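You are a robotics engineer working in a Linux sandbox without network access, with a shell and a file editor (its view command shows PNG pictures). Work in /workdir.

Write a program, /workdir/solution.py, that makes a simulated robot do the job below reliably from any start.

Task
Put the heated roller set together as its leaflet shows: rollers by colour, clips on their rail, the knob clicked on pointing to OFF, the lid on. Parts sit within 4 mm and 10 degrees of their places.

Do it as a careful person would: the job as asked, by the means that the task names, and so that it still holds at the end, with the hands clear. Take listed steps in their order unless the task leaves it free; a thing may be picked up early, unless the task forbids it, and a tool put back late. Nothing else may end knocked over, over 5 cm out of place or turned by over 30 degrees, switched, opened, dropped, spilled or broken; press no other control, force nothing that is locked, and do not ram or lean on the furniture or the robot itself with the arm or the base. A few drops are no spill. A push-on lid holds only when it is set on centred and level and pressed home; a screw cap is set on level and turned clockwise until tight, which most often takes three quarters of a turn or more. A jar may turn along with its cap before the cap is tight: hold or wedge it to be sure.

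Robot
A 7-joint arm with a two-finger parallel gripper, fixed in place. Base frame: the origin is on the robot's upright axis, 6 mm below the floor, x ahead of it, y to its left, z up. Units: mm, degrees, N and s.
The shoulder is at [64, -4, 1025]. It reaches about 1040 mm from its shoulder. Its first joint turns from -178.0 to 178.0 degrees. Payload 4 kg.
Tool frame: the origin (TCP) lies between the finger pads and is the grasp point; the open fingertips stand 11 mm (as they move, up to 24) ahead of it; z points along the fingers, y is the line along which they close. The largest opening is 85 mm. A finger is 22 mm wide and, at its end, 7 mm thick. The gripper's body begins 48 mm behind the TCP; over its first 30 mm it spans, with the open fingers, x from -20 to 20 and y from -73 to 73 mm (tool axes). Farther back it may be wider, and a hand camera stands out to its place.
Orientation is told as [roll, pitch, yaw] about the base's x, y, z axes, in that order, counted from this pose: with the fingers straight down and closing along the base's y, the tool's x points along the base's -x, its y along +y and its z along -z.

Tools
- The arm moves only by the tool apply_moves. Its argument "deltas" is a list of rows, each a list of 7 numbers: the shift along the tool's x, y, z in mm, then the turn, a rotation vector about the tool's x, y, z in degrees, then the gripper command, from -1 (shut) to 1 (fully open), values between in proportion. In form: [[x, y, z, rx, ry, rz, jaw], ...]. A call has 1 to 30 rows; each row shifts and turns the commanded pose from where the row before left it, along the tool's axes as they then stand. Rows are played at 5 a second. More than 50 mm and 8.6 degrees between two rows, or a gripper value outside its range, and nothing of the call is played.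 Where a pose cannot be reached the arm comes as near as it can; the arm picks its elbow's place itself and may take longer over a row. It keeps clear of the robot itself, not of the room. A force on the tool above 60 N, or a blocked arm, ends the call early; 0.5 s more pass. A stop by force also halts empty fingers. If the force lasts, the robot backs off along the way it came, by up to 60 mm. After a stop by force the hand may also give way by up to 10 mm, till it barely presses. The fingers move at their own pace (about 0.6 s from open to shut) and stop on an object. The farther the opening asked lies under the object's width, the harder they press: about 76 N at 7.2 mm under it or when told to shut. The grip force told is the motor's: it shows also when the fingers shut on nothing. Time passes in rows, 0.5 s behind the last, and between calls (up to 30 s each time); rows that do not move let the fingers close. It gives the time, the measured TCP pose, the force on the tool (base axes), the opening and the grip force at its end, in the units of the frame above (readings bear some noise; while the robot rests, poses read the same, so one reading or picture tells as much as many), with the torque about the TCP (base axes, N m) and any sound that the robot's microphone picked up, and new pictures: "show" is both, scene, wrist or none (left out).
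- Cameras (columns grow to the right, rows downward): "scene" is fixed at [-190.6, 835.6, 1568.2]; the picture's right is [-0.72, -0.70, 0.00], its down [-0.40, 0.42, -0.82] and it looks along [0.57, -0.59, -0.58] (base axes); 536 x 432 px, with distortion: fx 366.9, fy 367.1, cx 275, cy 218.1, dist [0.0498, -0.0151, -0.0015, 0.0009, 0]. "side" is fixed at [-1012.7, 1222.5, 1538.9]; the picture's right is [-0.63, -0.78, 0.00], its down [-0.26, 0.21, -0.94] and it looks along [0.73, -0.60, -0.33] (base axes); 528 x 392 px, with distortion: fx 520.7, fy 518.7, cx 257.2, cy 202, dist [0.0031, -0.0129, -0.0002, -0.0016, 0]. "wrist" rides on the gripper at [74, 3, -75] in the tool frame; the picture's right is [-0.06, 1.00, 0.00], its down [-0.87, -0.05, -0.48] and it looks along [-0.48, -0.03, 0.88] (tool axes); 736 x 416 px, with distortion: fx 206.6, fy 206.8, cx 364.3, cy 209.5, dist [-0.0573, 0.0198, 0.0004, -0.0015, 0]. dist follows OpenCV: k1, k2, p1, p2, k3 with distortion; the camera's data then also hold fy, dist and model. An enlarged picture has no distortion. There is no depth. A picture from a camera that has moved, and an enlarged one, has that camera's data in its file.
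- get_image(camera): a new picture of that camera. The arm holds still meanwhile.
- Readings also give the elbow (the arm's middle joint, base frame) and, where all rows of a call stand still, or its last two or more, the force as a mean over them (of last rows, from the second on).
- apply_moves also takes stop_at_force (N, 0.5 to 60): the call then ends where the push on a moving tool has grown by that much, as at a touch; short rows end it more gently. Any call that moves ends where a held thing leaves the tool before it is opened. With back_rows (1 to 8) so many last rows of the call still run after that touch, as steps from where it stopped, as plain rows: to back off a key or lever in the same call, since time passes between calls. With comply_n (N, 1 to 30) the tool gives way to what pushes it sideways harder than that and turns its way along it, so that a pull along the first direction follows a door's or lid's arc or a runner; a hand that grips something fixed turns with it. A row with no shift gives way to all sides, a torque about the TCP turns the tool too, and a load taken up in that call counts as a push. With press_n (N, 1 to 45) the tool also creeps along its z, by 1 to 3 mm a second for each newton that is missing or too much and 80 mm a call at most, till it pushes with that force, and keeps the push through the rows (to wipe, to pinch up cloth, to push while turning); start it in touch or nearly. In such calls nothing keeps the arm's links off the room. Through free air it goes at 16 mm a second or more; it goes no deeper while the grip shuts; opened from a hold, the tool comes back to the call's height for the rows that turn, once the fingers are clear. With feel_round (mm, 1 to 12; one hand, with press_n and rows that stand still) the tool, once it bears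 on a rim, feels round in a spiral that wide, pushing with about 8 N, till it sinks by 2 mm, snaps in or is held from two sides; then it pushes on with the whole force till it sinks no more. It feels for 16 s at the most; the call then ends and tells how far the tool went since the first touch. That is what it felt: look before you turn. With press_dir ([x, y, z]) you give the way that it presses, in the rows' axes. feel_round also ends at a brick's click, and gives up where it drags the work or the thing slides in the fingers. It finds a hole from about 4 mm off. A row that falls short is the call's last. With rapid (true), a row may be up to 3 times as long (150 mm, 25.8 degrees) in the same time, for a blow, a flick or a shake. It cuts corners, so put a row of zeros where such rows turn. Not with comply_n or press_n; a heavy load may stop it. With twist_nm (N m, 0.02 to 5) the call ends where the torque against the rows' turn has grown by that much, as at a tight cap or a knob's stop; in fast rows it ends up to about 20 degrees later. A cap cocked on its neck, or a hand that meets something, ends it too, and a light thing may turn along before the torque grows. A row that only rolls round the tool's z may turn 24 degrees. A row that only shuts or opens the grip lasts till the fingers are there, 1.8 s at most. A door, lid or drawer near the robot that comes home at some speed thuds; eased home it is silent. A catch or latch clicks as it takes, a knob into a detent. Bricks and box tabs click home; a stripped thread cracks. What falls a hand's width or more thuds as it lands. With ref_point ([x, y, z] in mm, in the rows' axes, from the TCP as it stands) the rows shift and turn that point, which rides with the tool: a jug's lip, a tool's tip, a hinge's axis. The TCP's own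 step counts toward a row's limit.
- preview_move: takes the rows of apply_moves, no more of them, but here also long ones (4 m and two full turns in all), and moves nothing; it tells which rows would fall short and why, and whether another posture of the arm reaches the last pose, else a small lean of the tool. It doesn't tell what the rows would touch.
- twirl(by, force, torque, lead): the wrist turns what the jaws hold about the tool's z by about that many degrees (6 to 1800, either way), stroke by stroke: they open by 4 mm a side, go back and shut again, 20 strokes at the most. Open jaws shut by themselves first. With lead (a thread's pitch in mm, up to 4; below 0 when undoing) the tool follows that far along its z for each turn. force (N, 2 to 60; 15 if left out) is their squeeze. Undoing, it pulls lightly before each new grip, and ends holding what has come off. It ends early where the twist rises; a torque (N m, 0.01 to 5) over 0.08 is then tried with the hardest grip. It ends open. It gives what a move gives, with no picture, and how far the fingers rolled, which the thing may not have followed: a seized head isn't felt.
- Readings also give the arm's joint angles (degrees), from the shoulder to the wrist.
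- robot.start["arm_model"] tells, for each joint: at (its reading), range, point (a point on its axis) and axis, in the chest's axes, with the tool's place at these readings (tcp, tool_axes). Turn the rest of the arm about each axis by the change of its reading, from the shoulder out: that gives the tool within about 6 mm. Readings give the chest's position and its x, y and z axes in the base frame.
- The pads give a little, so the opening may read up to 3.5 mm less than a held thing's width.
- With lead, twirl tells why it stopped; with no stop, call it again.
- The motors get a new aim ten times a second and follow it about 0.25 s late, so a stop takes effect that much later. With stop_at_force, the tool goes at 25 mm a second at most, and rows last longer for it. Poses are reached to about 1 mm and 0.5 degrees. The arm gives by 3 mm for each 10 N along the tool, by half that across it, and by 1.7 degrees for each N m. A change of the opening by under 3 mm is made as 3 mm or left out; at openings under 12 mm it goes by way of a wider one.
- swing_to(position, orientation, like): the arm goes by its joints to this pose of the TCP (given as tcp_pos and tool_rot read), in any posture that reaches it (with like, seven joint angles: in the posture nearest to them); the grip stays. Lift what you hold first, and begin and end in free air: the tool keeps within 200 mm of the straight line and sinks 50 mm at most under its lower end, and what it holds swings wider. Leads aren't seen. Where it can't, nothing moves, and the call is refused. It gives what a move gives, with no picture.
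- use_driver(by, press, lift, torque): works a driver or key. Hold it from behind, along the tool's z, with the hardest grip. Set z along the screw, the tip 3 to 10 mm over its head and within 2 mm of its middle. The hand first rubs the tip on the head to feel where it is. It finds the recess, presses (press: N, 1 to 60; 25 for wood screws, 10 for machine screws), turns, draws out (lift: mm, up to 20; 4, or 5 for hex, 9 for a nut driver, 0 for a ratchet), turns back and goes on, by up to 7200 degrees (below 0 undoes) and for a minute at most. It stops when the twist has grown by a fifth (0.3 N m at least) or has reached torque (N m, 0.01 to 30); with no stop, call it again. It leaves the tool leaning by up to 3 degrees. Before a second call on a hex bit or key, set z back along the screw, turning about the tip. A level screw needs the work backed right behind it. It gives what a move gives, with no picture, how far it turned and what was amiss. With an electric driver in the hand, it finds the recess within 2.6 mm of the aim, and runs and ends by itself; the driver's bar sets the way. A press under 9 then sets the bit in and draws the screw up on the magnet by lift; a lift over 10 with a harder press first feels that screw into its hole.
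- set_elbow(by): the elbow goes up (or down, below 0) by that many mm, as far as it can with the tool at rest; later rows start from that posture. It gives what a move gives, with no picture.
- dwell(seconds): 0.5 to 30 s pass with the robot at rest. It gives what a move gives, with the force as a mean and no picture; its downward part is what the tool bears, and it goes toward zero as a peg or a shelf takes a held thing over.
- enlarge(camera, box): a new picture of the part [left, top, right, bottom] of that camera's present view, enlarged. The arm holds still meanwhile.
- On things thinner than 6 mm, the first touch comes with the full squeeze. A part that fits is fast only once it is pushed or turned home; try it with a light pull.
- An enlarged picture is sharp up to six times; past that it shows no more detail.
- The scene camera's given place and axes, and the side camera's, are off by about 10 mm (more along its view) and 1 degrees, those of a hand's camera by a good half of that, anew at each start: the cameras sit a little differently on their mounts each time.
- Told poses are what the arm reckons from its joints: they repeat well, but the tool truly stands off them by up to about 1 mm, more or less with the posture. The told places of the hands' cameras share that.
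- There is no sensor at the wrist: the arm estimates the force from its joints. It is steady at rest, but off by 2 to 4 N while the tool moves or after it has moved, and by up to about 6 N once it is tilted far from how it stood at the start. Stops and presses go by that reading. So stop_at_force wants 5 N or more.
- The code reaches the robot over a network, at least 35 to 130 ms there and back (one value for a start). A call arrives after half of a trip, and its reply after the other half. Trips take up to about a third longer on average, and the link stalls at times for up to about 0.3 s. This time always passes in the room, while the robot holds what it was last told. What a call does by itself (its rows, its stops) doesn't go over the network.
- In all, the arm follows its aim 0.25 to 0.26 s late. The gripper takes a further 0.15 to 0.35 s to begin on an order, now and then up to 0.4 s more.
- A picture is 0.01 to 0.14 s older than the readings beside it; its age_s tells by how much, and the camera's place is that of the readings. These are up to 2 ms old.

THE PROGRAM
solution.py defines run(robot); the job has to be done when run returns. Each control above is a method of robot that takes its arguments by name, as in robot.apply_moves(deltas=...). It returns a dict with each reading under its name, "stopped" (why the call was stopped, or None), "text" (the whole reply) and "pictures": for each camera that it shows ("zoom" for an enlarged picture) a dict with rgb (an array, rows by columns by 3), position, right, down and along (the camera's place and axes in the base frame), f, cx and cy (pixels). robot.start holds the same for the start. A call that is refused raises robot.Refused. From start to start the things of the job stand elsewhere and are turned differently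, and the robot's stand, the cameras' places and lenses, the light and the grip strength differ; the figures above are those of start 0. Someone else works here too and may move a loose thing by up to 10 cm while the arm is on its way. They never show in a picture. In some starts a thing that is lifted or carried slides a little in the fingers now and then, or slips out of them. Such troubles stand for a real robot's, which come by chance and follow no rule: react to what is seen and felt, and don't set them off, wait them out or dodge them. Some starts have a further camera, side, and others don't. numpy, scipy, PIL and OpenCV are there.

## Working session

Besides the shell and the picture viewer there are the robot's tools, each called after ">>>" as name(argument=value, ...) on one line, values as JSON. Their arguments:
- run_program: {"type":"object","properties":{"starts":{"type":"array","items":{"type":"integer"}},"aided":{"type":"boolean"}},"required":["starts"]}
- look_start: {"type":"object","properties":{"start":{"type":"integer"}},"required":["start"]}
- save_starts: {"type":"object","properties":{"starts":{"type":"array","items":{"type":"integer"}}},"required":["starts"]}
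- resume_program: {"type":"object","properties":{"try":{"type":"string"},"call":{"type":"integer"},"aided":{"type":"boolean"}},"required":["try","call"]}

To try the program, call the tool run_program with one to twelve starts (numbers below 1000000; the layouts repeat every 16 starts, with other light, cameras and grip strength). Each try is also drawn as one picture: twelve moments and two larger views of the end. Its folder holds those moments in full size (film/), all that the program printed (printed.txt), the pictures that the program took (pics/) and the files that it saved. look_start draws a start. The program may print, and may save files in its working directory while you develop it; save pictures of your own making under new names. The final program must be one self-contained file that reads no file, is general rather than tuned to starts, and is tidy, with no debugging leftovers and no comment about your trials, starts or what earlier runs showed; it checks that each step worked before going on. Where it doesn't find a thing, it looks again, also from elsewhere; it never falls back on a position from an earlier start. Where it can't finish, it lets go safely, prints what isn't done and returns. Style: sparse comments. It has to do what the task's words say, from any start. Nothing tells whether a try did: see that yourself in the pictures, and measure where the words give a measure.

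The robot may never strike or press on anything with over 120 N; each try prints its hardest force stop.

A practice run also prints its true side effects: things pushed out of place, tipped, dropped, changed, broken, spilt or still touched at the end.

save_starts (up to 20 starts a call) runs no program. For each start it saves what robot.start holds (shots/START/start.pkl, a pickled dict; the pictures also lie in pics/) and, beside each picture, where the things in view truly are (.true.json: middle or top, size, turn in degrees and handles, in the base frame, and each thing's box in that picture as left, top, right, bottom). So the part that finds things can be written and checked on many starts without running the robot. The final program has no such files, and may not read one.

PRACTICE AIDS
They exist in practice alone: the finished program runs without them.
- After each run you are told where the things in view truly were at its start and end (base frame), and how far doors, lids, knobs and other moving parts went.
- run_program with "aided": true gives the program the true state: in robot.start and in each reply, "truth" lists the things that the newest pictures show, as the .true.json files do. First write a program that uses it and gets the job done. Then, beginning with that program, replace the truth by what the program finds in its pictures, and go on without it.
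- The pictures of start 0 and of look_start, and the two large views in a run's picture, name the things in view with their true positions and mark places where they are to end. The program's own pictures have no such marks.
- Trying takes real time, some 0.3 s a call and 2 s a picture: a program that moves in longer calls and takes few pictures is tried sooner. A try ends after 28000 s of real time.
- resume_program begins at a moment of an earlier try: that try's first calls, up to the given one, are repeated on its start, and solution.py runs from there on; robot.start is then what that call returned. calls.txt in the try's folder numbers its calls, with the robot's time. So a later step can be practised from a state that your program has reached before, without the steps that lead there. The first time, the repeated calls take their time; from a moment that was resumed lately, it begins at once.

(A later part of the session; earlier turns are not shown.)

```bash
cd /workdir && sed -n 420,860p solution.py
```

```text
    def depth(self, points):
        return (np.asarray(points) - self.eye) @ self.pose[:3, 2]

    def project(self, points):
        local = (np.asarray(points) - self.eye) @ self.pose[:3, :3]
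        flat = local[..., :2] / np.maximum(local[..., 2:], 1.0)
        if self.distortion is not None:
            k1, k2, p1, p2, k3 = self.distortion
            r2 = np.minimum((flat ** 2).sum(-1, keepdims=True), 9.0)
            skew = np.array([p2, p1])
            flat = flat * (1 + r2 * (k1 + r2 * (k2 + r2 * k3)) + 2 * (flat @ skew)[..., None]) + r2 * skew
        return flat * self.focal + self.centre

    def inside(self, pixels, margin=5):
        return ((pixels >= margin) & (pixels < self.size - 1 - margin)).all(-1)

    def sample(self, pixels):
        pixels = np.clip(pixels, -10, 1e4).astype(np.float32)
        return cv2.remap(self.rgb, pixels[..., 0], pixels[..., 1], cv2.INTER_LINEAR, borderMode=cv2.BORDER_REPLICATE)

    def gradient(self, blur):
        if blur not in self.gradients:
            logs = cv2.GaussianBlur(np.log(self.rgb + 10), (0, 0), blur)
            self.gradients[blur] = np.stack([cv2.Sobel(logs, -1, 1, 0), cv2.Sobel(logs, -1, 0, 1)], 2) * (blur / 8)
            self.gradients[blur][~self.clear] = 0
        return self.gradients[blur]

    def covered(self, models, margin=0):
        """Which pixels these models (pairs of shapes and pose) take up."""
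        mask = np.zeros(self.rgb.shape[:2], np.uint8)
        for shapes, pose in models:
            for shape in shapes:
                outline = cv2.convexHull(self.project(carry(pose, shape.points)).clip(-3e4, 3e4).astype(np.int32))
                cv2.fillConvexPoly(mask, outline, 1)
        return cv2.dilate(mask, np.ones((2 * margin + 1,) * 2, np.uint8)) > 0

    def blocked(self, points, blockers):
        hidden = np.zeros(len(points), bool)
        for shapes, pose in [*self.blockers, *blockers]:
            eye, local = carry(inv(pose), self.eye), carry(inv(pose), points)
            for shape in (s for s in shapes if s.opaque):
                hidden |= shape.hides(eye, local)
        return hidden

    def lookup(self, mask, points):
        pixels = self.project(points)
        inside = self.inside(pixels, 0)
        pixels = np.rint(pixels * inside[..., None]).astype(int)
        return mask[pixels[..., 1], pixels[..., 0]] & inside

    def plan(self, middle, span, step):
        """The picture redrawn on the level plane through middle: places, log colours, and which are in view."""
        places = grid(span, step) + middle
        places = places.reshape(round(len(places) ** 0.5), -1, 3)
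        return places, np.log(self.sample(self.project(places)) + 10), self.lookup(self.clear, places)

    def colour_share(self, logs, hue):
        """From 0 to 1: how clearly log colours have this hue, against the picture's own grey."""
        def chroma(values):
            return (values[..., 0] - values[..., 1]) + 1j * (values[..., 2] - values[..., 1])
        small = self.rgb[::4, ::4]
        seen, grey = chroma(np.log(small[small.mean(-1) >= 0.6 * small.mean()] + 10)), 0
        for width in (0.2, 0.15, 0.1, 0.1):
            grey = np.average(seen, weights=np.exp(-abs((seen - grey) / width) ** 2) + 1e-12)
        colour = chroma(logs) - grey * min(1, 0.15 / (abs(grey) + 1e-9))
        off = abs(wrap(np.angle(colour, deg=True) - hue))
        return np.clip((abs(colour) - 0.15) / 0.2, 0, 1) * np.clip((24 - off) / 12, 0, 1)


def visible_edges(view, shapes, pose, blockers=(), spacing=5.0):
    """Points along the outlines that the camera can see, in the model's own frame."""
    if isinstance(shapes, Edges):
        return shapes
    eye = carry(inv(pose), view.eye)
    pieces, owners = [np.zeros((0, 12))], [np.zeros(0, int)]
    for index, shape in enumerate(shapes):
        local = carry(inv(view.pose) @ pose, shape.points)
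        if shape.cue is None or local[:, 2].min() < 15:
            continue
        flat = (local[:, :2] / local[:, 2:] * view.focal).astype(np.float32)
        first = cv2.convexHull(flat, returnPoints=False)[:, 0]
        second = np.roll(first, -1)
        lengths = norm(flat[second] - flat[first], axis=1)
        ends = np.r_[0, np.cumsum(lengths)]
        stations = np.arange(spacing / 2, min(ends[-1], 8000), spacing)
        side = np.searchsorted(ends, stations) - 1
        a, b = shape.points[first[side]], shape.points[second[side]]
        normals = unit(np.cross(a - eye, b - eye))
        normals *= np.sign(((a - shape.middle) * normals).sum(1, keepdims=True))
        points = a + (b - a) * ((stations - ends[side]) / lengths[side])[:, None] + shape.rounding * normals
        piece = np.hstack([points, normals, unit(b - a), np.tile(shape.cue, (len(a), 1))])
        pieces.append(piece[view.inside(view.project(carry(pose, points)))])
        owners.append(np.full(len(pieces[-1]), index))
    table, owners = np.vstack(pieces), np.tile(np.concatenate(owners), 2)
    probes = np.vstack([table[:, :3] + 0.5 * table[:, 3:6], table[:, :3] - 0.5 * table[:, 3:6]])
    hidden = np.zeros(len(probes), bool)
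    behind = eye + 2 * (probes[:len(table)] - eye)
    inner = np.zeros(len(table), bool)
    for index, shape in enumerate(shapes):
        if shape.opaque:
            hidden |= shape.hides(eye, probes) & (owners != index)
            inner |= shape.hides(eye, behind)
    # In front of the thing itself an edge may be lighter or darker, and it shows no change of hue.
    inner &= np.array([shape.opaque for shape in shapes])[owners[:len(table)]]
    hidden[:len(table)] |= inner & (np.ptp(table[:, 9:], axis=1) > 0.5)
    table[inner, 9:] = EITHER
    hidden |= view.blocked(carry(pose, probes), blockers)
    return Edges(*np.hsplit(table[~hidden.reshape(2, -1).any(0)], 4))


def edge_pixels(view, edges, pose):
    """Where edges lie in the picture, and their outward directions there."""
    pixels = view.project(carry(pose, edges.points))
    along = unit(view.project(carry(pose, edges.points + 0.1 * edges.tangents)) - pixels)
    outward = view.project(carry(pose, edges.points + 0.1 * edges.normals)) - pixels
    return pixels, unit(outward - along * (outward * along).sum(1, keepdims=True))


def match_edges(view, edges, pose, reach):
    """For each model edge the best picture edge within reach pixels: its place, direction, and whether there is one."""
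    pixels, outward = edge_pixels(view, edges, pose)
    steps = np.arange(-reach - 3, reach + 3.1, 0.5)
    lines = pixels[:, None] + steps[:, None] * outward[:, None]
    along = (outward[:, ::-1] * (1, -1))[:, None]
    profiles = np.mean([view.sample(lines + offset * along) for offset in (-2, -1, 0, 1, 2)], 0)
    slope = 2 * ndimage.gaussian_filter1d(profiles, 1.6, axis=1, order=1)
    relative = slope / (ndimage.gaussian_filter1d(profiles, 3, axis=1) + 12)
    contrast = np.where(edges.cues.any(1)[:, None], -(relative * edges.cues[:, None]).sum(2), norm(relative, axis=2) / 2)
    strength = norm(slope, axis=2)
    peaks = (strength >= np.roll(strength, 1, 1)) & (strength > np.roll(strength, -1, 1)) & (abs(steps) <= reach)
    peaks &= strength > 2.5 * view.grain
    merit = np.sqrt(np.where(peaks & (contrast > 0.015), contrast, 0)) * np.exp(-0.7 * (steps / reach) ** 2)
    each, best = np.arange(len(pixels)), merit.argmax(1).clip(1, len(steps) - 2)
    before, peak, after = (strength[each, best + k] for k in (-1, 0, 1))
    offsets = steps[best] + np.clip(0.25 * (before - after) / np.minimum(before - 2 * peak + after, -1e-6), -0.5, 0.5)
    return pixels + offsets[:, None] * outward, outward, merit[each, best] > 0


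def refine(views, shapes, guess, freedom=STANDING, blockers=(), reaches=(7, 4, 2.5), axes=np.eye(3)):
    """Fits a model's pose to one view or several. Its support is the share of its edges that the worst view bears out."""
    views = [views] if isinstance(views, View) else views
    middles = shapes.points if isinstance(shapes, Edges) else [shape.middle for shape in shapes]
    pivot = frame(axes, carry(guess, np.mean(middles, 0)))
    local = inv(pivot) @ guess
    prior, change, support = np.diag(1 / np.square(freedom, dtype=float)), np.zeros(6), 0.0

    def moved(by):
        return pivot @ shift(*by[:3]) @ turn(*by[3:]) @ local

    for reach in reaches:
        seen = [(view, visible_edges(view, shapes, moved(change), blockers, 4.0)) for view in views]
        if min(len(edges.points) for _, edges in seen) < 12:
            return Fit(guess, 0.0)
        matches = [match_edges(view, edges, moved(change), reach) for view, edges in seen]
        targets, outward, found = map(np.concatenate, zip(*matches))

        def misses(by):
            pixels = np.vstack([view.project(carry(moved(by), edges.points)) for view, edges in seen])
            return ((pixels - targets) * outward).sum(1)

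        slopes = np.stack([misses(change + nudge) - misses(change) for nudge in 0.01 * np.eye(6)], 1) / 0.01
        for tolerance in np.geomspace(reach / 2, max(reach / 6, 0.5), 5):
            miss = misses(change)
            weighted = slopes.T * (0.25 * found / (1 + (miss / tolerance) ** 2) ** 2)
            change = change - np.linalg.solve(weighted @ slopes + prior, weighted @ miss + prior @ change)
        ends = np.cumsum([len(edges.points) for _, edges in seen])[:-1]
        support = min(map(np.mean, np.split(found & (abs(misses(change)) < 1.2), ends)))
    return Fit(moved(change), support)


def imprint(view, shapes, pose, blockers=()):
    """The model's edges that a picture shows, each moved to just where it is seen. They serve as a model in turn."""
    edges = visible_edges(view, shapes, pose, (), 4.0)
    hidden = view.blocked(carry(pose, edges.points), blockers)
    targets, outward, found = match_edges(view, edges, pose, 3)
    pixels, nudged = (view.project(carry(pose, edges.points + step * edges.normals)) for step in (0, 1))
    offsets = ((targets - pixels) * outward).sum(1) / ((nudged - pixels) * outward).sum(1)
    edges = edges._replace(points=edges.points + (offsets * ~hidden)[:, None] * edges.normals, cues=0 * edges.cues)
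    return Edges(*(column[found | hidden] for column in edges))


def agreement(view, shapes, pose, offsets, blur, blockers):
    """For each offset of a pose, from -1 to 1, how well the picture's gradients follow the model's outlines."""
    edges = visible_edges(view, shapes, pose, blockers, max(4.0, 1.5 * blur))
    if len(edges.points) < 12:
        return np.zeros(len(offsets))
    edges = Edges(*(column[::1 + len(column) // 200] for column in edges))
    pixels = view.project(carry(pose, edges.points) + offsets[:, None])
    inside = view.inside(pixels, 0)
    pixels = np.rint(pixels * inside[..., None]).astype(int)
    signed = edges.cues.any(1)
    cues = np.where(signed[:, None], edges.cues, LIGHT).astype(np.float32)
    slope = np.einsum('opdc,pc->opd', view.gradient(blur)[pixels[..., 1], pixels[..., 0]], cues)
    across, steepness = -(slope * edge_pixels(view, edges, pose)[1]).sum(2), norm(slope, axis=2)
    return (inside * np.where(signed, across, 2 * abs(across) - steepness) / (steepness + 0.03)).mean(1)


def search(views, shapes, poses, offsets, step, blockers=(), keep=3):
    """Tries each pose at each offset (step mm apart) against one view or several; gives the best few."""
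    views, results = [views] if isinstance(views, View) else views, []
    blurs = [round(max(1.0, 0.5 * step * view.focal[0] / max(view.depth(poses[0][:3, 3]), 50)), 1) for view in views]
    for pose in poses:
        scores = np.min([agreement(view, shapes, pose, offsets, blur, blockers) for view, blur in zip(views, blurs)], 0)
        results.append(Fit(shift(*offsets[scores.argmax()]) @ pose, float(scores.max())))
    return sorted(results, key=lambda fit: -fit.support)[:keep]


def best_fit(fits):
    return max(fits, key=lambda fit: fit.support, default=Fit(np.eye(4), 0.0))


def locate(views, shapes, guess, span, step, yaws, freedom=STANDING, blockers=()):
    """Seeks a model within span of a guess and at these further yaws, from coarse to fine."""
    fits = []
    nudges = np.arange(-1, 2) * (yaws[1] - yaws[0]) / 3
    for rough in search(views, shapes, [spun(guess, yaw) for yaw in yaws], grid(span, step), step, blockers):
        poses = [spun(rough.pose, yaw) for yaw in nudges]
        for close in search(views, shapes, poses, grid(1.3 * step, step / 3), step / 3, blockers, 1):
            fits.append(refine(views, shapes, close.pose, freedom, blockers))
        if best_fit(fits).support > 0.85:
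            break
    return best_fit(fits)


def summits(image, apart, count):
    rows, columns = np.nonzero((image == ndimage.maximum_filter(image, apart)) & (image > 0))
    order = np.argsort(-image[rows, columns])[:count]
    return rows[order], columns[order]


def find_rings(view, shapes, middle, span):
    """The pose that an empty heater of nominal size would need to show this pattern of rings."""
    places, logs, inside = view.plan(middle, span, 1.0)
    spots = np.array([[complex(x, row.y) for x in POST_X] for row in ROWS])
    radii = norm(grid(32, 1), axis=1).reshape(65, 65)
    guesses = []
    for zoom in np.geomspace(0.6, 1.35, 11):
        answers = []
        for row in ROWS:
            off = radii - zoom * (row.radius - 0.3)
            narrow, wide = np.exp(-(off / 2) ** 2), np.exp(-(off / 5) ** 2)
            answer = cv2.filter2D(logs @ np.float32(row.cue), -1, narrow / narrow.sum() - wide / wide.sum())
            answers.append(answer * inside)
        rows, columns = summits(answers[1], 15, 14)
        peaks = columns + 1j * rows
        answers = np.sqrt(ndimage.maximum_filter(np.array(answers), (1, 3, 3)).clip(0))
        for a in peaks:
            for b in peaks:
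                for i, j in ((0, 1), (1, 2), (2, 3), (0, 2), (1, 3), (0, 3)):
                    factor = (b - a) / (POST_X[j] - POST_X[i])
                    if abs(abs(factor) / zoom - 1) < 0.06:
                        seen = a + factor * (spots - POST_X[i])
                        r, c = (np.rint(v).astype(int).clip(0, len(places) - 1) for v in (seen.imag, seen.real))
                        guesses.append((answers[np.arange(3)[:, None], r, c].mean(), a - factor * POST_X[i], factor))
    fits = []
    for _, origin, factor in sorted(guesses, key=lambda guess: -guess[0])[:3]:
        place = places[0, 0] + (origin.real, origin.imag, 0)
        guess = shift(*(view.eye + (place - view.eye) / abs(factor))) @ turn(z=np.angle(factor, deg=True))
        fits.append(refine(view, shapes, guess, FREE, reaches=(6, 4, 3, 2.5)))
    return best_fit(fits)


def calibrate(sightings):
    """From views and their nominal heater poses: camera mount, heater pose, size of the set, each view's misfit."""
    marks = np.vstack([rectangle(0, DECK_Y, 0, 100, 75), rectangle(0, 0, POST_Z / 2, 50, 40)])

    def unpack(x):
        return shift(*x[:3]) @ turn(*x[3:6]), shift(*x[6:9]) @ turn(z=x[9]), x[10]

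    def misses(x):
        mount, heater, size = unpack(x)
        return np.array([(carry(inv(view.told @ mount) @ heater, size * marks)
                          - size * carry(inv(view.pose) @ pose, marks)) * (1, 1, 0.4) for view, pose in sightings])

    def residuals(x):
        return np.r_[misses(x).ravel() / 0.5, x[:6] / (4, 4, 9, 0.6, 0.6, 0.6), (x[10] - 0.93) / 0.1]

    first = sightings[0][1]
    x = least_squares(residuals, np.r_[np.zeros(6), first[:3, 3], bearing(first[:, 0]), 1.0], x_scale='jac').x
    return (*unpack(x), norm(misses(x), axis=2).mean(1))


def coloured_patch(view, height):
    """Roughly where purple and pink lie close together, or None."""
    places, logs, inside = view.plan(np.array([0, 0, height]), 1000, 4.0)
    purple, pink = (ndimage.gaussian_filter(view.colour_share(logs, row.hue) * inside, 12) for row in ROWS[:2])
    both = np.sqrt(purple * pink)
    return places[np.unravel_index(both.argmax(), both.shape)] if both.max() > 0.01 else None


def find_parts(view, kind, floor, span, blockers=()):
    """Upright parts of one kind within span of a place on their floor, found by the figures on their tops."""
    places, logs, inside = view.plan(floor + (0, 0, kind.height), span, 0.8)
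    logs = cv2.GaussianBlur(logs, (0, 0), 1.0)
    inside = ndimage.binary_erosion(inside & ~view.lookup(view.covered(blockers), places), iterations=2)
    sinks = []
    for figure in kind.top:
        slope = np.array(np.gradient(logs @ np.float32(figure.cue)))
        field = inside * slope / (norm(slope, axis=0) + 0.03)
        sinks.append(-np.gradient(field[0], axis=0) - np.gradient(field[1], axis=1))
    yaws, scores = range(0, kind.period, 10), []
    for yaw in yaws:
        answers = []
        for figure, sink in zip(kind.top, sinks):
            outline = carry(turn(z=yaw), figure.points)[:, :2].astype(np.float32) / 0.8
            fine = cv2.fillConvexPoly(np.zeros((255, 255), np.float32), np.rint(5 * outline + 127).astype(np.int32), 1.0)
            kernel = cv2.resize(fine, (51, 51), interpolation=cv2.INTER_AREA) / cv2.arcLength(outline, True)
            answers.append(cv2.filter2D(sink, -1, kernel).clip(0))
        scores.append(np.sqrt(np.prod(answers, 0)))
    scores, found = np.array(scores), []
    for row, column in zip(*summits(scores.max(0) - 0.42, 15, len(kind.seats) + 4)):
        guess = shift(*places[row, column, :2], floor[2]) @ turn(z=yaws[scores[:, row, column].argmax()])
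        if all(apart(guess, other.pose) > 1.3 * kind.radius for other in found):
            others = [*blockers, *((kind.shapes, fit.pose) for fit in found)]
            fit = refine(view, kind.shapes, guess, UPRIGHT, others, (4, 3, 2.5))
            support = (fit.support + scores[:, row, column].max()) / 2
            if support > 0.62:
                found.append(Fit(fit.pose, support))
    return sorted(found, key=lambda fit: -fit.support)


def lone_patches(view, kind, middle, span):
    """Places where a patch of a part's size and colour stands out against all that lies round it, with their contrast."""
    places, logs, inside = view.plan(middle, span, 2.0)
    values = logs @ np.float32(kind.hull.cue)
    values = ndimage.gaussian_filter(ndimage.maximum_filter(np.where(inside, values, np.median(values)), 3), 3)
    ring = abs(norm(grid(80, 2), axis=1).reshape(81, 81) - 0.8 * kind.height) < 1
    contrast = inside * (values - ndimage.percentile_filter(values, 85, footprint=ring))
    return [(places[peak], contrast[peak]) for peak in zip(*summits(contrast - 0.05, 15, 3))]


def spot_strays(view, kind, middle, span, ground):
    """Places within span of middle that look like such a part. ground tells the height under any places."""
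    def level(place):
        return np.r_[place[:2], ground(place) + kind.hull.middle[2] * (1.2 if kind.name == 'lid' else 0.5)]

    poses, guesses, places = tumbles(kind, 30), [], []
    for place, contrast in lone_patches(view, kind, level(middle), span) if kind.name != 'lid' else ():
        sight = place - view.eye
        guesses.append((place + sight * (level(place) - place)[2] / sight[2], 0.55 + min(contrast, 0.25)))
    for tile in grid(span - 20, 40) + middle:
        guess = search(view, [kind.hull], [shift(*level(tile)) @ pose for pose in poses], grid(20, 4), 4)[0]
        guesses.append((carry(guess.pose, kind.hull.middle), guess.support))
    for place, score in sorted(guesses, key=lambda guess: norm(guess[0][:2] - middle[:2]) / 600 - guess[1]):
        if score > 0.45 and all(norm(place[:2] - other[:2]) > 30 for other in places):
            places.append(place)
    return places


def fit_jointly(views, shapes, guess, freedom, blockers, reaches=(7, 4, 2.5)):
    """Fits to several views at once, then lets each judge the pose with a little play for its camera."""
    pose = refine(views, shapes, guess, freedom, blockers, reaches).pose
    return Fit(pose, min(refine(view, shapes, pose, CAMERA_PLAY, blockers, (4, 2.5)).support for view in views))


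def fit_resting(views, kind, floor, blockers):
    """The pose of a part that rests near this place on level ground, on any of its faces."""
    fits = []
    for fall in (np.eye(4), turn(x=90), turn(y=90), turn(x=180))[:1 + kind.topple // 60]:
        poses = [shift(*floor) @ turn(z=yaw) @ resting(kind, fall) for yaw in range(0, 360, 8)]
        for guess in search(views, outlines(kind, fall), poses, grid(18, 1.5), 1.5):
            fits.append(fit_jointly(views, outlines(kind, fall), guess.pose, UPRIGHT, blockers))
    return best_fit(fits)


def fit_leaning(views, kind, middle, ground, blockers):
    """The pose of a part that lies near middle at any angle: by its hull first, then by its details."""
    def details(pose):
        return kind.core if kind.name == 'lid' else outlines(kind, pose)

    hull = Shape(kind.hull.points, CREAM) if kind.name == 'clip' else kind.hull
    coarse = [hull, *(shape for shape in kind.core if kind.round and not shape.opaque)]
    offsets = np.vstack([grid(16, 4) + (0, 0, height) for height in range(-40, 56, 8)])
    offsets = offsets[middle[2] + offsets[:, 2] > ground(middle + offsets) + 6]
    poses = [shift(*middle) @ pose for pose in tumbles(kind, 30)]
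    middle = carry(search(views, coarse, poses, offsets, 4, keep=1)[0].pose, kind.hull.middle)
    poses = [shift(*middle) @ pose for pose in tumbles(kind, 15)]
    poses = [guess.pose for guess in search(views, coarse, poses, grid(6, 3, np.eye(3)), 3, keep=len(poses) // 12)]
    guesses = [search(views, details(pose), [pose], grid(3.6, 1.2, np.eye(3)), 1.2, blockers)[0] for pose in poses]
    fits = [fit_jointly(views, details(guess.pose), guess.pose, FREE, blockers, (10, 7, 5, 4, 2.5))
            for guess in sorted(guesses, key=lambda guess: -guess.support)[:12]]
    if kind.name == 'lid':
        handle = best_fit(fits).pose @ shift(*kind.hull.middle)
        poses = [handle @ turn(*angles) @ shift(*-kind.hull.middle) for angles in grid(28, 4)]
        return best_fit([fit_jointly(views, kind.shapes, guess.pose, FREE, (), (14, 10, 7, 4, 2.5))
                         for guess in search(views, kind.shapes, poses, grid(4, 4, np.eye(3)), 8)])
    inner = np.vstack([kind.hull.middle + share * (kind.hull.points - kind.hull.middle) for share in (0.3, 0.8)])
    return best_fit([fit for fit in fits if tilt(fit.pose) > 5 and clearances([carry(fit.pose, inner)], blockers) > -2.6])


def fit_stray(views, kind, middle, ground, blockers):
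    fit = fit_resting(views, kind, (*middle[:2], ground(middle)), blockers)
    if fit.support > 0.7:
        return fit
    leaning = fit_leaning(views, kind, middle, ground, blockers)
    return leaning if leaning.support > fit.support + 0.08 else fit


# ---------------------------------------------------------------- the arm

class Arm:
    """Moves to absolute tool poses and takes hand camera pictures."""

    def __init__(self, robot):
        self.robot, self.reading = robot, robot.start
        self.aim, self.opening, self.sound = self.tool, 85.0, ''
        self.mount = np.eye(4)
        self.lens = robot.start['pictures']['wrist']
        self.told_camera = inv(self.tool) @ View(self.lens).told
        model = robot.start['arm_model']
        joints = np.array(model['point']) + robot.start['chest position']
        self.shoulder = np.r_[joints[0, :2], joints[1, 2]]
        self.links = norm(joints[3] - joints[1]), norm(joints[5] - joints[3])
        self.hand = norm(np.subtract(model['tcp'], model['point'][5]))

    @property
    def tool(self):
        axes = Rotation.from_euler('xyz', self.reading['tool_rot'], degrees=True).as_matrix()
        return frame(axes, self.reading['tcp_pos']) @ DOWN

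    @property
    def width(self):
        return self.reading['grip_width']

    @property
    def holding(self):
        return self.reading['grip_force'] > 8 and self.width > self.opening + 1

    @property
    def contorted(self):
        return abs(self.reading['joint angles'][6] - self.twist(self.tool)) > 65

    def easy_yaw(self, places):
        """The yaw that puts the last joint in the middle of its range."""
        return bearing((places - self.shoulder).T) - 180

    def wrist(self, poses):
        return poses[..., :3, 3] - self.hand * poses[..., :3, 2]

    def twist(self, poses):
```

```bash
cd /workdir && sed -n 860,1200p solution.py
```

```text
    def twist(self, poses):
        """A tool's yaw, counted from the easy one."""
        return wrap(hand_yaw(poses) - self.easy_yaw(self.wrist(poses)))

    def slack(self, poses):
        """How far each pose keeps within the arm's reach (mm) and the wrist's ranges (degrees): the least of these."""
        spans, (upper, lower) = self.wrist(poses) - self.shoulder, self.links
        reach, (x, y), (u, v, w) = norm(spans, axis=1), unit(spans[:, :2]).T, poses[:, :3, 2].T
        bend = np.arccos(np.clip((lower ** 2 + reach ** 2 - upper ** 2) / (2 * lower * reach), -1, 1))
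        slope = np.arcsin(spans[:, 2] / reach) - bend
        flexion = np.degrees(np.arccos(np.clip((x * u + y * v) * np.cos(slope) + w * np.sin(slope), -1, 1)))
        return np.min([upper + lower - 12 - reach, reach - 262, 108 - flexion, 20 + flexion,
                       135 - abs(self.twist(poses)), 200 * (0.87 - abs(x * v - y * u))], 0)

    def path(self, start, goal, pace, eased):
        """Poses up to pace mm apart. The wrist turns the way round that its last joint allows."""
        twist0, twist1 = self.twist(start), self.twist(goal)
        lean0, lean1 = (turn_vector(turn(z=-hand_yaw(pose)) @ pose @ DOWN) for pose in (start, goal))
        easy = self.easy_yaw(self.wrist(start))
        sweep = wrap(self.easy_yaw(self.wrist(goal)) - easy) + twist1 - twist0
        count = max(norm((goal - start)[:3, 3]) / pace, np.hypot(sweep, norm(lean1 - lean0)) / 7.5)
        strides = np.r_[0.4, np.ones(int(count + 0.2)), 0.4] if eased else np.ones(int(count) + 1)
        return [self.in_reach(shift(*(start + t * (goal - start))[:3, 3]) @ turn(z=easy + twist0 + t * sweep)
                              @ turn(*(lean0 + t * (lean1 - lean0))) @ DOWN) for t in np.cumsum(strides) / strides.sum()]

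    def in_reach(self, pose):
        """The pose, shifted level into the arm's reach."""
        span = self.wrist(pose) - self.shoulder
        near, far = np.sqrt(np.maximum(np.square([255, sum(self.links) - 6]) - span[2] ** 2, 0))
        return shift(*unit(span[:2]) * np.clip(norm(span[:2]), near, far) - span[:2]) @ pose

    def in_rows(self, start, goal):
        """The goal, after as many poses in between as the limits of a row call for."""
        step = inv(start) @ goal
        if norm(step[:3, 3]) < 49.8 and norm(turn_vector(step)) < 8.5:
            return [goal]
        return self.in_rows(start, halfway(start, goal)) + self.in_rows(halfway(start, goal), goal)

    def play(self, steps, **options):
        jaw = float(np.clip(self.opening / 42.5 - 1, -1, 1))
        rows = [[*map(float, step[:3, 3]), *map(float, turn_vector(step)), jaw] for step in steps]
        self.reading = self.robot.apply_moves(deltas=rows, show='none', **options)
        self.sound = str(self.reading.get('heard') or self.sound)

    def move(self, *goals, pace=45.0, touch=None, rest=0):
        """Goes to each goal in turn; False if a push of touch newtons stopped it first."""
        poses = [self.aim]
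        for goal in goals:
            poses += [*self.path(poses[-1], goal, pace, not touch), self.in_reach(goal)]
        poses = poses[:-1] + poses[-1:] * rest
        poses[1:] = [pose for a, b in zip(poses, poses[1:]) for pose in self.in_rows(a, b)]
        for first in range(0, len(poses) - 1, 30):
            leg = poses[first:first + 31]
            self.play([inv(a) @ b for a, b in zip(leg, leg[1:])], **({'stop_at_force': touch} if touch else {}))
            self.aim, stopped = leg[-1], self.reading['stopped']
            if touch and stopped and 'as was asked' in stopped:
                way = unit((leg[-1] - leg[0])[:3, 3])
                self.aim = shift(*way * (way @ (self.tool - self.aim)[:3, 3])) @ self.aim
                return False
            if stopped or 'out of reach' in self.reading['text']:
                self.aim = self.tool
                raise Trouble(stopped) if stopped else OutOfReach('a pose was out of reach')
        if rest and not touch:
            error = inv(self.aim) @ self.tool
            share = 1.0 if norm(error[:3, 3]) > 2.5 or norm(turn_vector(error)) > 1.5 else 0.2
            self.aim = self.aim @ shift(*share * error[:3, 3]) @ turn(*share * turn_vector(error))
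        return True

    def ease(self):
        """Takes the push off what the tool bears on."""
        if self.tool[2, 3] > self.aim[2, 3] + 2.5:
            self.move(shift(z=self.tool[2, 3] - self.aim[2, 3] - 0.5) @ self.aim, pace=6)

    def grip(self, opening):
        self.opening = opening
        self.play([np.eye(4)] * 3)

    def rise(self, height):
        """Goes up to this height, even if the tool cannot quite keep its orientation."""
        if height > self.aim[2, 3] + 1:
            try:
                self.move(raised(self.aim, height), pace=30)
            except OutOfReach:
                if self.tool[2, 3] < height - 25:
                    raise

    def unfold(self, toward, height):
        """Takes up the elbow-up posture, facing a place, if the arm finds a way there."""
        yaw = self.easy_yaw(toward)
        like = [wrap(yaw + 180), 20, 0, 90, 0, 70, 0]
        self.rise(height)
        for radius, lift in ((430, 0), (480, 60), (380, 120), (520, 160)):
            place = np.r_[self.shoulder[:2] + radius * unit(toward[:2] - self.shoulder[:2]), height + lift]
            try:
                self.reading = self.robot.swing_to(position=place.tolist(), orientation=[0, 0, wrap(yaw)], like=like)
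            except self.robot.Refused:
                continue
            self.aim = self.tool if self.reading['stopped'] else hand_pose(place, yaw)
            return

    def travel(self, goal, height):
        """Goes to the goal, crossing at no less than this height; from an awkward posture it unfolds first."""
        for again in (False, True):
            if again or self.contorted:
                self.unfold(goal[:3, 3], height + 140)
            corners = [raised(pose, height) for pose in (self.aim, goal) if pose[2, 3] < height - 1]
            try:
                return self.move(*corners, goal, rest=2)
            except OutOfReach:
                if again:
                    raise

    def viewpoint(self, target, distance, twist=0.0, lean=15.0):
        """A tool pose within reach from which the camera sees the target clear of the fingers."""
        sight = self.told_camera[:3, 3] + distance * turn(y=-17)[:3, 2]
        poses = [hand_pose(target, self.easy_yaw(target) + twist * 0.98 ** abs(more), lean + more) @ shift(*-sight)
                 for more in sorted(range(-24, 45, 4), key=abs)]
        return self.in_reach(poses[np.minimum(self.slack(np.array(poses)), 5).argmax()])

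    def look(self, points):
        """An enlarged picture that takes in these points."""
        camera = self.tool @ self.told_camera
        wide = View(dict(self.lens, position=camera[:3, 3], right=camera[:3, 0], down=camera[:3, 1],
                         along=camera[:3, 2]), self.mount)
        pixels = wide.project(points).clip(0, wide.size)
        half = np.maximum(np.ptp(pixels, axis=0), wide.size[1] / 6) / 2
        middle = np.clip((pixels.min(0) + pixels.max(0)) / 2, half, wide.size - half)
        box = [int(round(v)) for v in (*(middle - half), *(middle + half))]
        picture = self.robot.enlarge(camera='wrist', box=box)['pictures']['zoom']
        return View(picture, self.mount, [(finger_shapes(self.width), self.tool)])


# ---------------------------------------------------------------- the job

# The target, in the heater's frame, is a seat if the plan is final, else a bare spot in the tray.
Plan = namedtuple('Plan', 'merit kind pose grip target final')


class Job:
    def __init__(self, robot):
        self.arm = Arm(robot)
        self.pictures = robot.start['pictures']
        self.size, self.kinds = 1.0, make_kinds(1.0)
        self.heater = self.tray = None
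        self.heater_model, self.tray_model, self.body = heater_shapes(), tray_shapes(), []
        self.safe_height = self.arm.tool[2, 3]
        self.placed, self.loose = [], {kind.name: [] for kind in self.kinds}
        self.held = self.marks = None  # the held part's pose in the tool's frame, and its edges as seen at the grip
        self.lost = None  # where a part went missing
        self.shunned = []  # tool poses of attempts that failed

    # ------------------------------------------------------------ looking

    def spot(self, x, y, z):
        return carry(self.heater, self.size * np.array([x, y, z]))

    def look_at(self, middle, radius, distance, twist=0.0, lean=15.0):
        self.arm.travel(self.arm.viewpoint(middle, distance, twist, lean), self.safe_height)
        return self.arm.look(circle(*middle, radius))

    def first_sighting(self):
        arm = self.arm
        level = arm.tool[2, 3] - 270
        cameras = sorted(self.pictures, key=lambda name: name != 'wrist')
        hints = [coloured_patch(View(self.pictures[name]), level) for name in cameras]
        places = [hint for hint in hints if hint is not None and 300 < norm(hint[:2]) < 1000]
        places += [carry(turn(z=angle), (620, 0, level)) for angle in (0, 50, 100, -50, -100)]
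        arm.unfold(places[0], level + 350)
        for place in places:
            view = self.look_at(place, 330, 430)
            fit = find_rings(view, self.heater_model, place, 480)
            if fit.support > 0.7:
                return view, fit.pose
        raise Trouble('the heater was not found')

    def measure(self):
        """Finds the heater from several sides, which also tells its size and how the hand camera sits."""
        sightings = [self.first_sighting()]
        sides = ((0, 340, 0, 15), (-110, 290, 85, -5), (110, 290, -85, -5), (90, 250, -20, 25), (-90, 260, 20, 0))
        for aside, distance, twist, lean in sides * 3:
            self.arm.mount, self.heater, self.size, misfits = calibrate(sightings)
            if misfits.max() > 1.2:
                sightings = sightings[-1:]
                self.heater = sightings[0][1]
            elif len(sightings) > len(sides):
                break
            self.safe_height = self.heater[2, 3] + 130
            view = self.look_at(self.spot(aside, -20, 0), 130 + abs(aside), distance, twist, lean)
            fit = find_rings(view, self.heater_model, self.heater[:3, 3], 260)
            if fit.support > 0.7:
                sightings.append((view, fit.pose))
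        else:
            raise Trouble('the heater could not be measured')
        self.kinds = make_kinds(self.size)
        self.heater_model, self.tray_model = scaled(heater_shapes(), self.size), scaled(tray_shapes(), self.size)
        self.body = scaled([Shape(cuboid(0, -27, 126, 117, TABLE_Z, PANEL_Z)),
                            Shape(cuboid(0, DECK_Y, 113.3, 88.6, PANEL_Z, 0))], self.size)
        self.safe_height = self.spot(0, 0, ROLLER_HEIGHT)[2] + 45

    def left(self, kind):
        return len(kind.seats) - sum(other is kind for other, _ in self.placed)

    def seated(self):
        return [(kind.shapes, self.heater @ seat) for kind, seat in self.placed]

    def standing(self):
        loose = [(kind, pose) for kind in self.kinds for pose in self.loose[kind.name][:self.left(kind)]]
        return loose + [(kind, self.heater @ seat) for kind, seat in self.placed]

    def parts(self, without=None):
        return [(kind.shapes, pose) for kind, pose in self.standing() if without is None or apart(pose, without) > 3]

    def obstacles(self, without=None):
        table = Shape(cuboid(0, 0, 2000, 2000, -400, self.size * TABLE_Z - 1))
        return [([table], self.heater), (self.heater_model + self.body, self.heater),
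                (self.tray_model + scaled(tray_walls(), self.size), self.tray), *self.parts(without)]

    def fences(self):
        return [([LEAFLET_ZONE], self.heater)]

    def ground(self, places):
        """The height at which a part rests at these places: on the deck, the panel, a rail, the tray or the table."""
        (x, y, _), (u, v, _) = (carry(inv(pose), places).T / self.size for pose in (self.heater, self.tray))
        zones = [(abs(x) < 113) & (abs(y - DECK_Y) < 89), (abs(x) < 126) & (abs(y + 27) < 117),
                 *((abs(u + 40) < 70) & (abs(v - rail) < 4.5) for rail in TRAY_RAILS), (abs(u) < 127) & (abs(v) < 153)]
        return self.heater[2, 3] + self.size * np.select(zones, [0, PANEL_Z, TRAY_Z + 2, TRAY_Z + 2, TRAY_Z], TABLE_Z)

    def settled(self, view, kind, pose):
        """The pose, shifted along the line of sight onto the ground, unless the part lies on something else."""
        low, high = bounds(kind.shapes, pose)
        gap, sight = low[2] - self.ground((low + high) / 2), (low + high) / 2 - view.eye
        return shift(*-gap * sight / sight[2]) @ pose if abs(gap) < 6 else pose

    def follow_heater(self, view, blockers=()):
        """Updates the heater's pose from a picture, if it is still about where it was."""
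        fit = refine(view, self.heater_model, self.heater, STANDING, [*self.seated(), *blockers], (10, 5, 3, 2.5))
        if fit.support > 0.55:
            self.heater = shift(*fit.pose[:3, 3]) @ turn(z=bearing(fit.pose[:, 0]))
        return fit.support > 0.55

    def seek_heater(self, held=None):
        for twist in (0, 60, -60):
            view = self.look_at(self.spot(0, -20, 0), 240, 380, twist)
            blockers = [(held[0], self.arm.tool @ held[1])] if held else []
            shapes = self.heater_model + [Shape(carry(inv(self.heater) @ pose, s.points), s.cue, s.rounding, s.opaque)
                                          for model, pose in self.seated() for s in model]
            fit = locate(view, shapes, self.heater, 130, 6, range(-40, 41, 5), STANDING, blockers)
            if fit.support > 0.55:
                self.heater = fit.pose
                return
        raise Trouble('the heater was not found again')

    def seek_tray(self):
        best = best_fit([])
        looks = ((300, -40, 60, 0.72), (300, -40, 0, 0.64), (380, 60, -50, 0.56), (-300, -40, 0, 0.48))
        for x, y, twist, enough in looks:
            view = self.look_at(self.spot(x, y, TABLE_Z), 280, 440, twist)
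            fit = locate(view, self.tray_model, shift(*self.spot(x, y, TABLE_Z)), 170, 6, range(0, 360, 4))
            best = best_fit([best, fit, refine(view, self.tray_model, spun(fit.pose, 180))])
            if best.support > enough:
                self.tray = best.pose
                return
        raise Trouble('the tray was not found')

    def find_in_tray(self, kind):
        """Yields the poses of such parts, view by view: first where they belong in the tray, then farther round."""
        home = {'clip': (-38, -96, 100), 'knob': (80, -100, 80)}.get(kind.name, (0, 45, 150))
        for (x, y, radius), twist in ((home, 0), ((0, 0, 180), 60), ((*home[:2], home[2] + 100), -40)):
            if self.tray is None:
                self.seek_tray()
            floor = carry(self.tray, self.size * np.array([x, y, TRAY_Z - TABLE_Z]))
            radius, twist = self.size * radius, wrap(twist + 20 * len(self.shunned), 150)
            view = self.look_at(floor + (0, 0, kind.height), radius, np.clip(2.2 * radius, 250, 420), twist)
            for other in self.kinds:
                if self.left(other) and other.height == kind.height:
                    fits = find_parts(view, other, floor, radius + 20, [(self.body, self.heater), *self.seated()])
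                    self.loose[other.name] = [self.settled(view, other, fit.pose) for fit in fits[:self.left(other)]]
            tray = refine(view, self.tray_model, self.tray, GROUNDED, self.parts(), (10, 6, 4, 2.5))
            if tray.support > 0.55:
                self.tray = tray.pose
            elif tray.support < 0.45:
                self.seek_tray()
            yield self.loose[kind.name]

    def find_lid(self, kind):
        looks = ((-300, -40, 0), (-300, -40, -50), (-380, 60, 0), (-330, -160, 40), (0, -200, 0), (300, -40, 0))
        for x, y, twist in looks:
            view = self.look_at(self.spot(x, y, 0), 260, 400, twist)
            fit = locate(view, kind.shapes, shift(*self.spot(x, y, TABLE_Z)), 170, 10, range(0, 180, 6))
            self.loose[kind.name] = [fit.pose] if fit.support > 0.6 else []
            yield self.loose[kind.name]

    def find_standing(self, kind):
        return self.find_lid(kind) if kind.name == 'lid' else self.find_in_tray(kind)

    def look_for(self, kind, *where):
        view = self.look_at(*where)
        if kind.name != 'lid':
            view.clear &= ~view.covered(self.parts(), 2)
        return view

    def find_strays(self, kind, places, tries):
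        """Takes stock of the standing parts, then yields the pose of each stray one found round these places."""
        self.loose[kind.name] = []
        for other in {other.height: other for other in self.kinds if self.left(other) and kind.name != 'lid'}.values():
            next(self.find_standing(other))
        standing = self.loose[kind.name]
        if len(standing) == self.left(kind):
            standing[:] = [pose for pose in standing if all(apart(pose, failed) > 25 for failed in self.shunned)]
        for place in places if len(standing) < self.left(kind) else ():
            view, doubtful = self.look_for(kind, np.r_[place[:2], self.ground(place)], 170, 320 + kind.height), []
            for spot in spot_strays(view, kind, place, 140, self.ground)[:tries]:
                views = [self.look_for(kind, spot, kind.radius + 65, kind.radius + 190, twist, -3) for twist in (50, -50)]
                fit = fit_stray(views, kind, spot, self.ground, self.obstacles())
                if fit.support > 0.52:
                    yield fit.pose
                else:
                    doubtful.append(fit)
            if not kind.round and best_fit(doubtful).support > 0.41:
                yield best_fit(doubtful).pose

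    def find(self, kind):
        """Yields lists of poses: from where a part went missing, from where such parts belong, then from all round."""
        def strays(places, tries):
            for pose in self.find_strays(kind, places, tries):
                self.lost = carry(pose, kind.hull.middle)
                yield [pose]

        lost, self.lost = self.lost, None
        if lost is not None:
            yield from strays([lost], 5)
        yield from self.find_standing(kind)
        places = [self.spot(x, y, 0) for x in range(-330, 640, 240) for y in (-220, 20)]
        yield from strays(sorted(places, key=lambda place: norm(place - self.spot(200, -30, 0))), 3)

    # ------------------------------------------------------------ planning

    def lifted(self, kind, pose):
        """A part's pose, raised till it clears the rollers on the heater."""
        return shift(z=self.spot(0, 0, ROLLER_HEIGHT)[2] + 12 - bounds(kind.shapes, pose)[0][2]) @ pose
```

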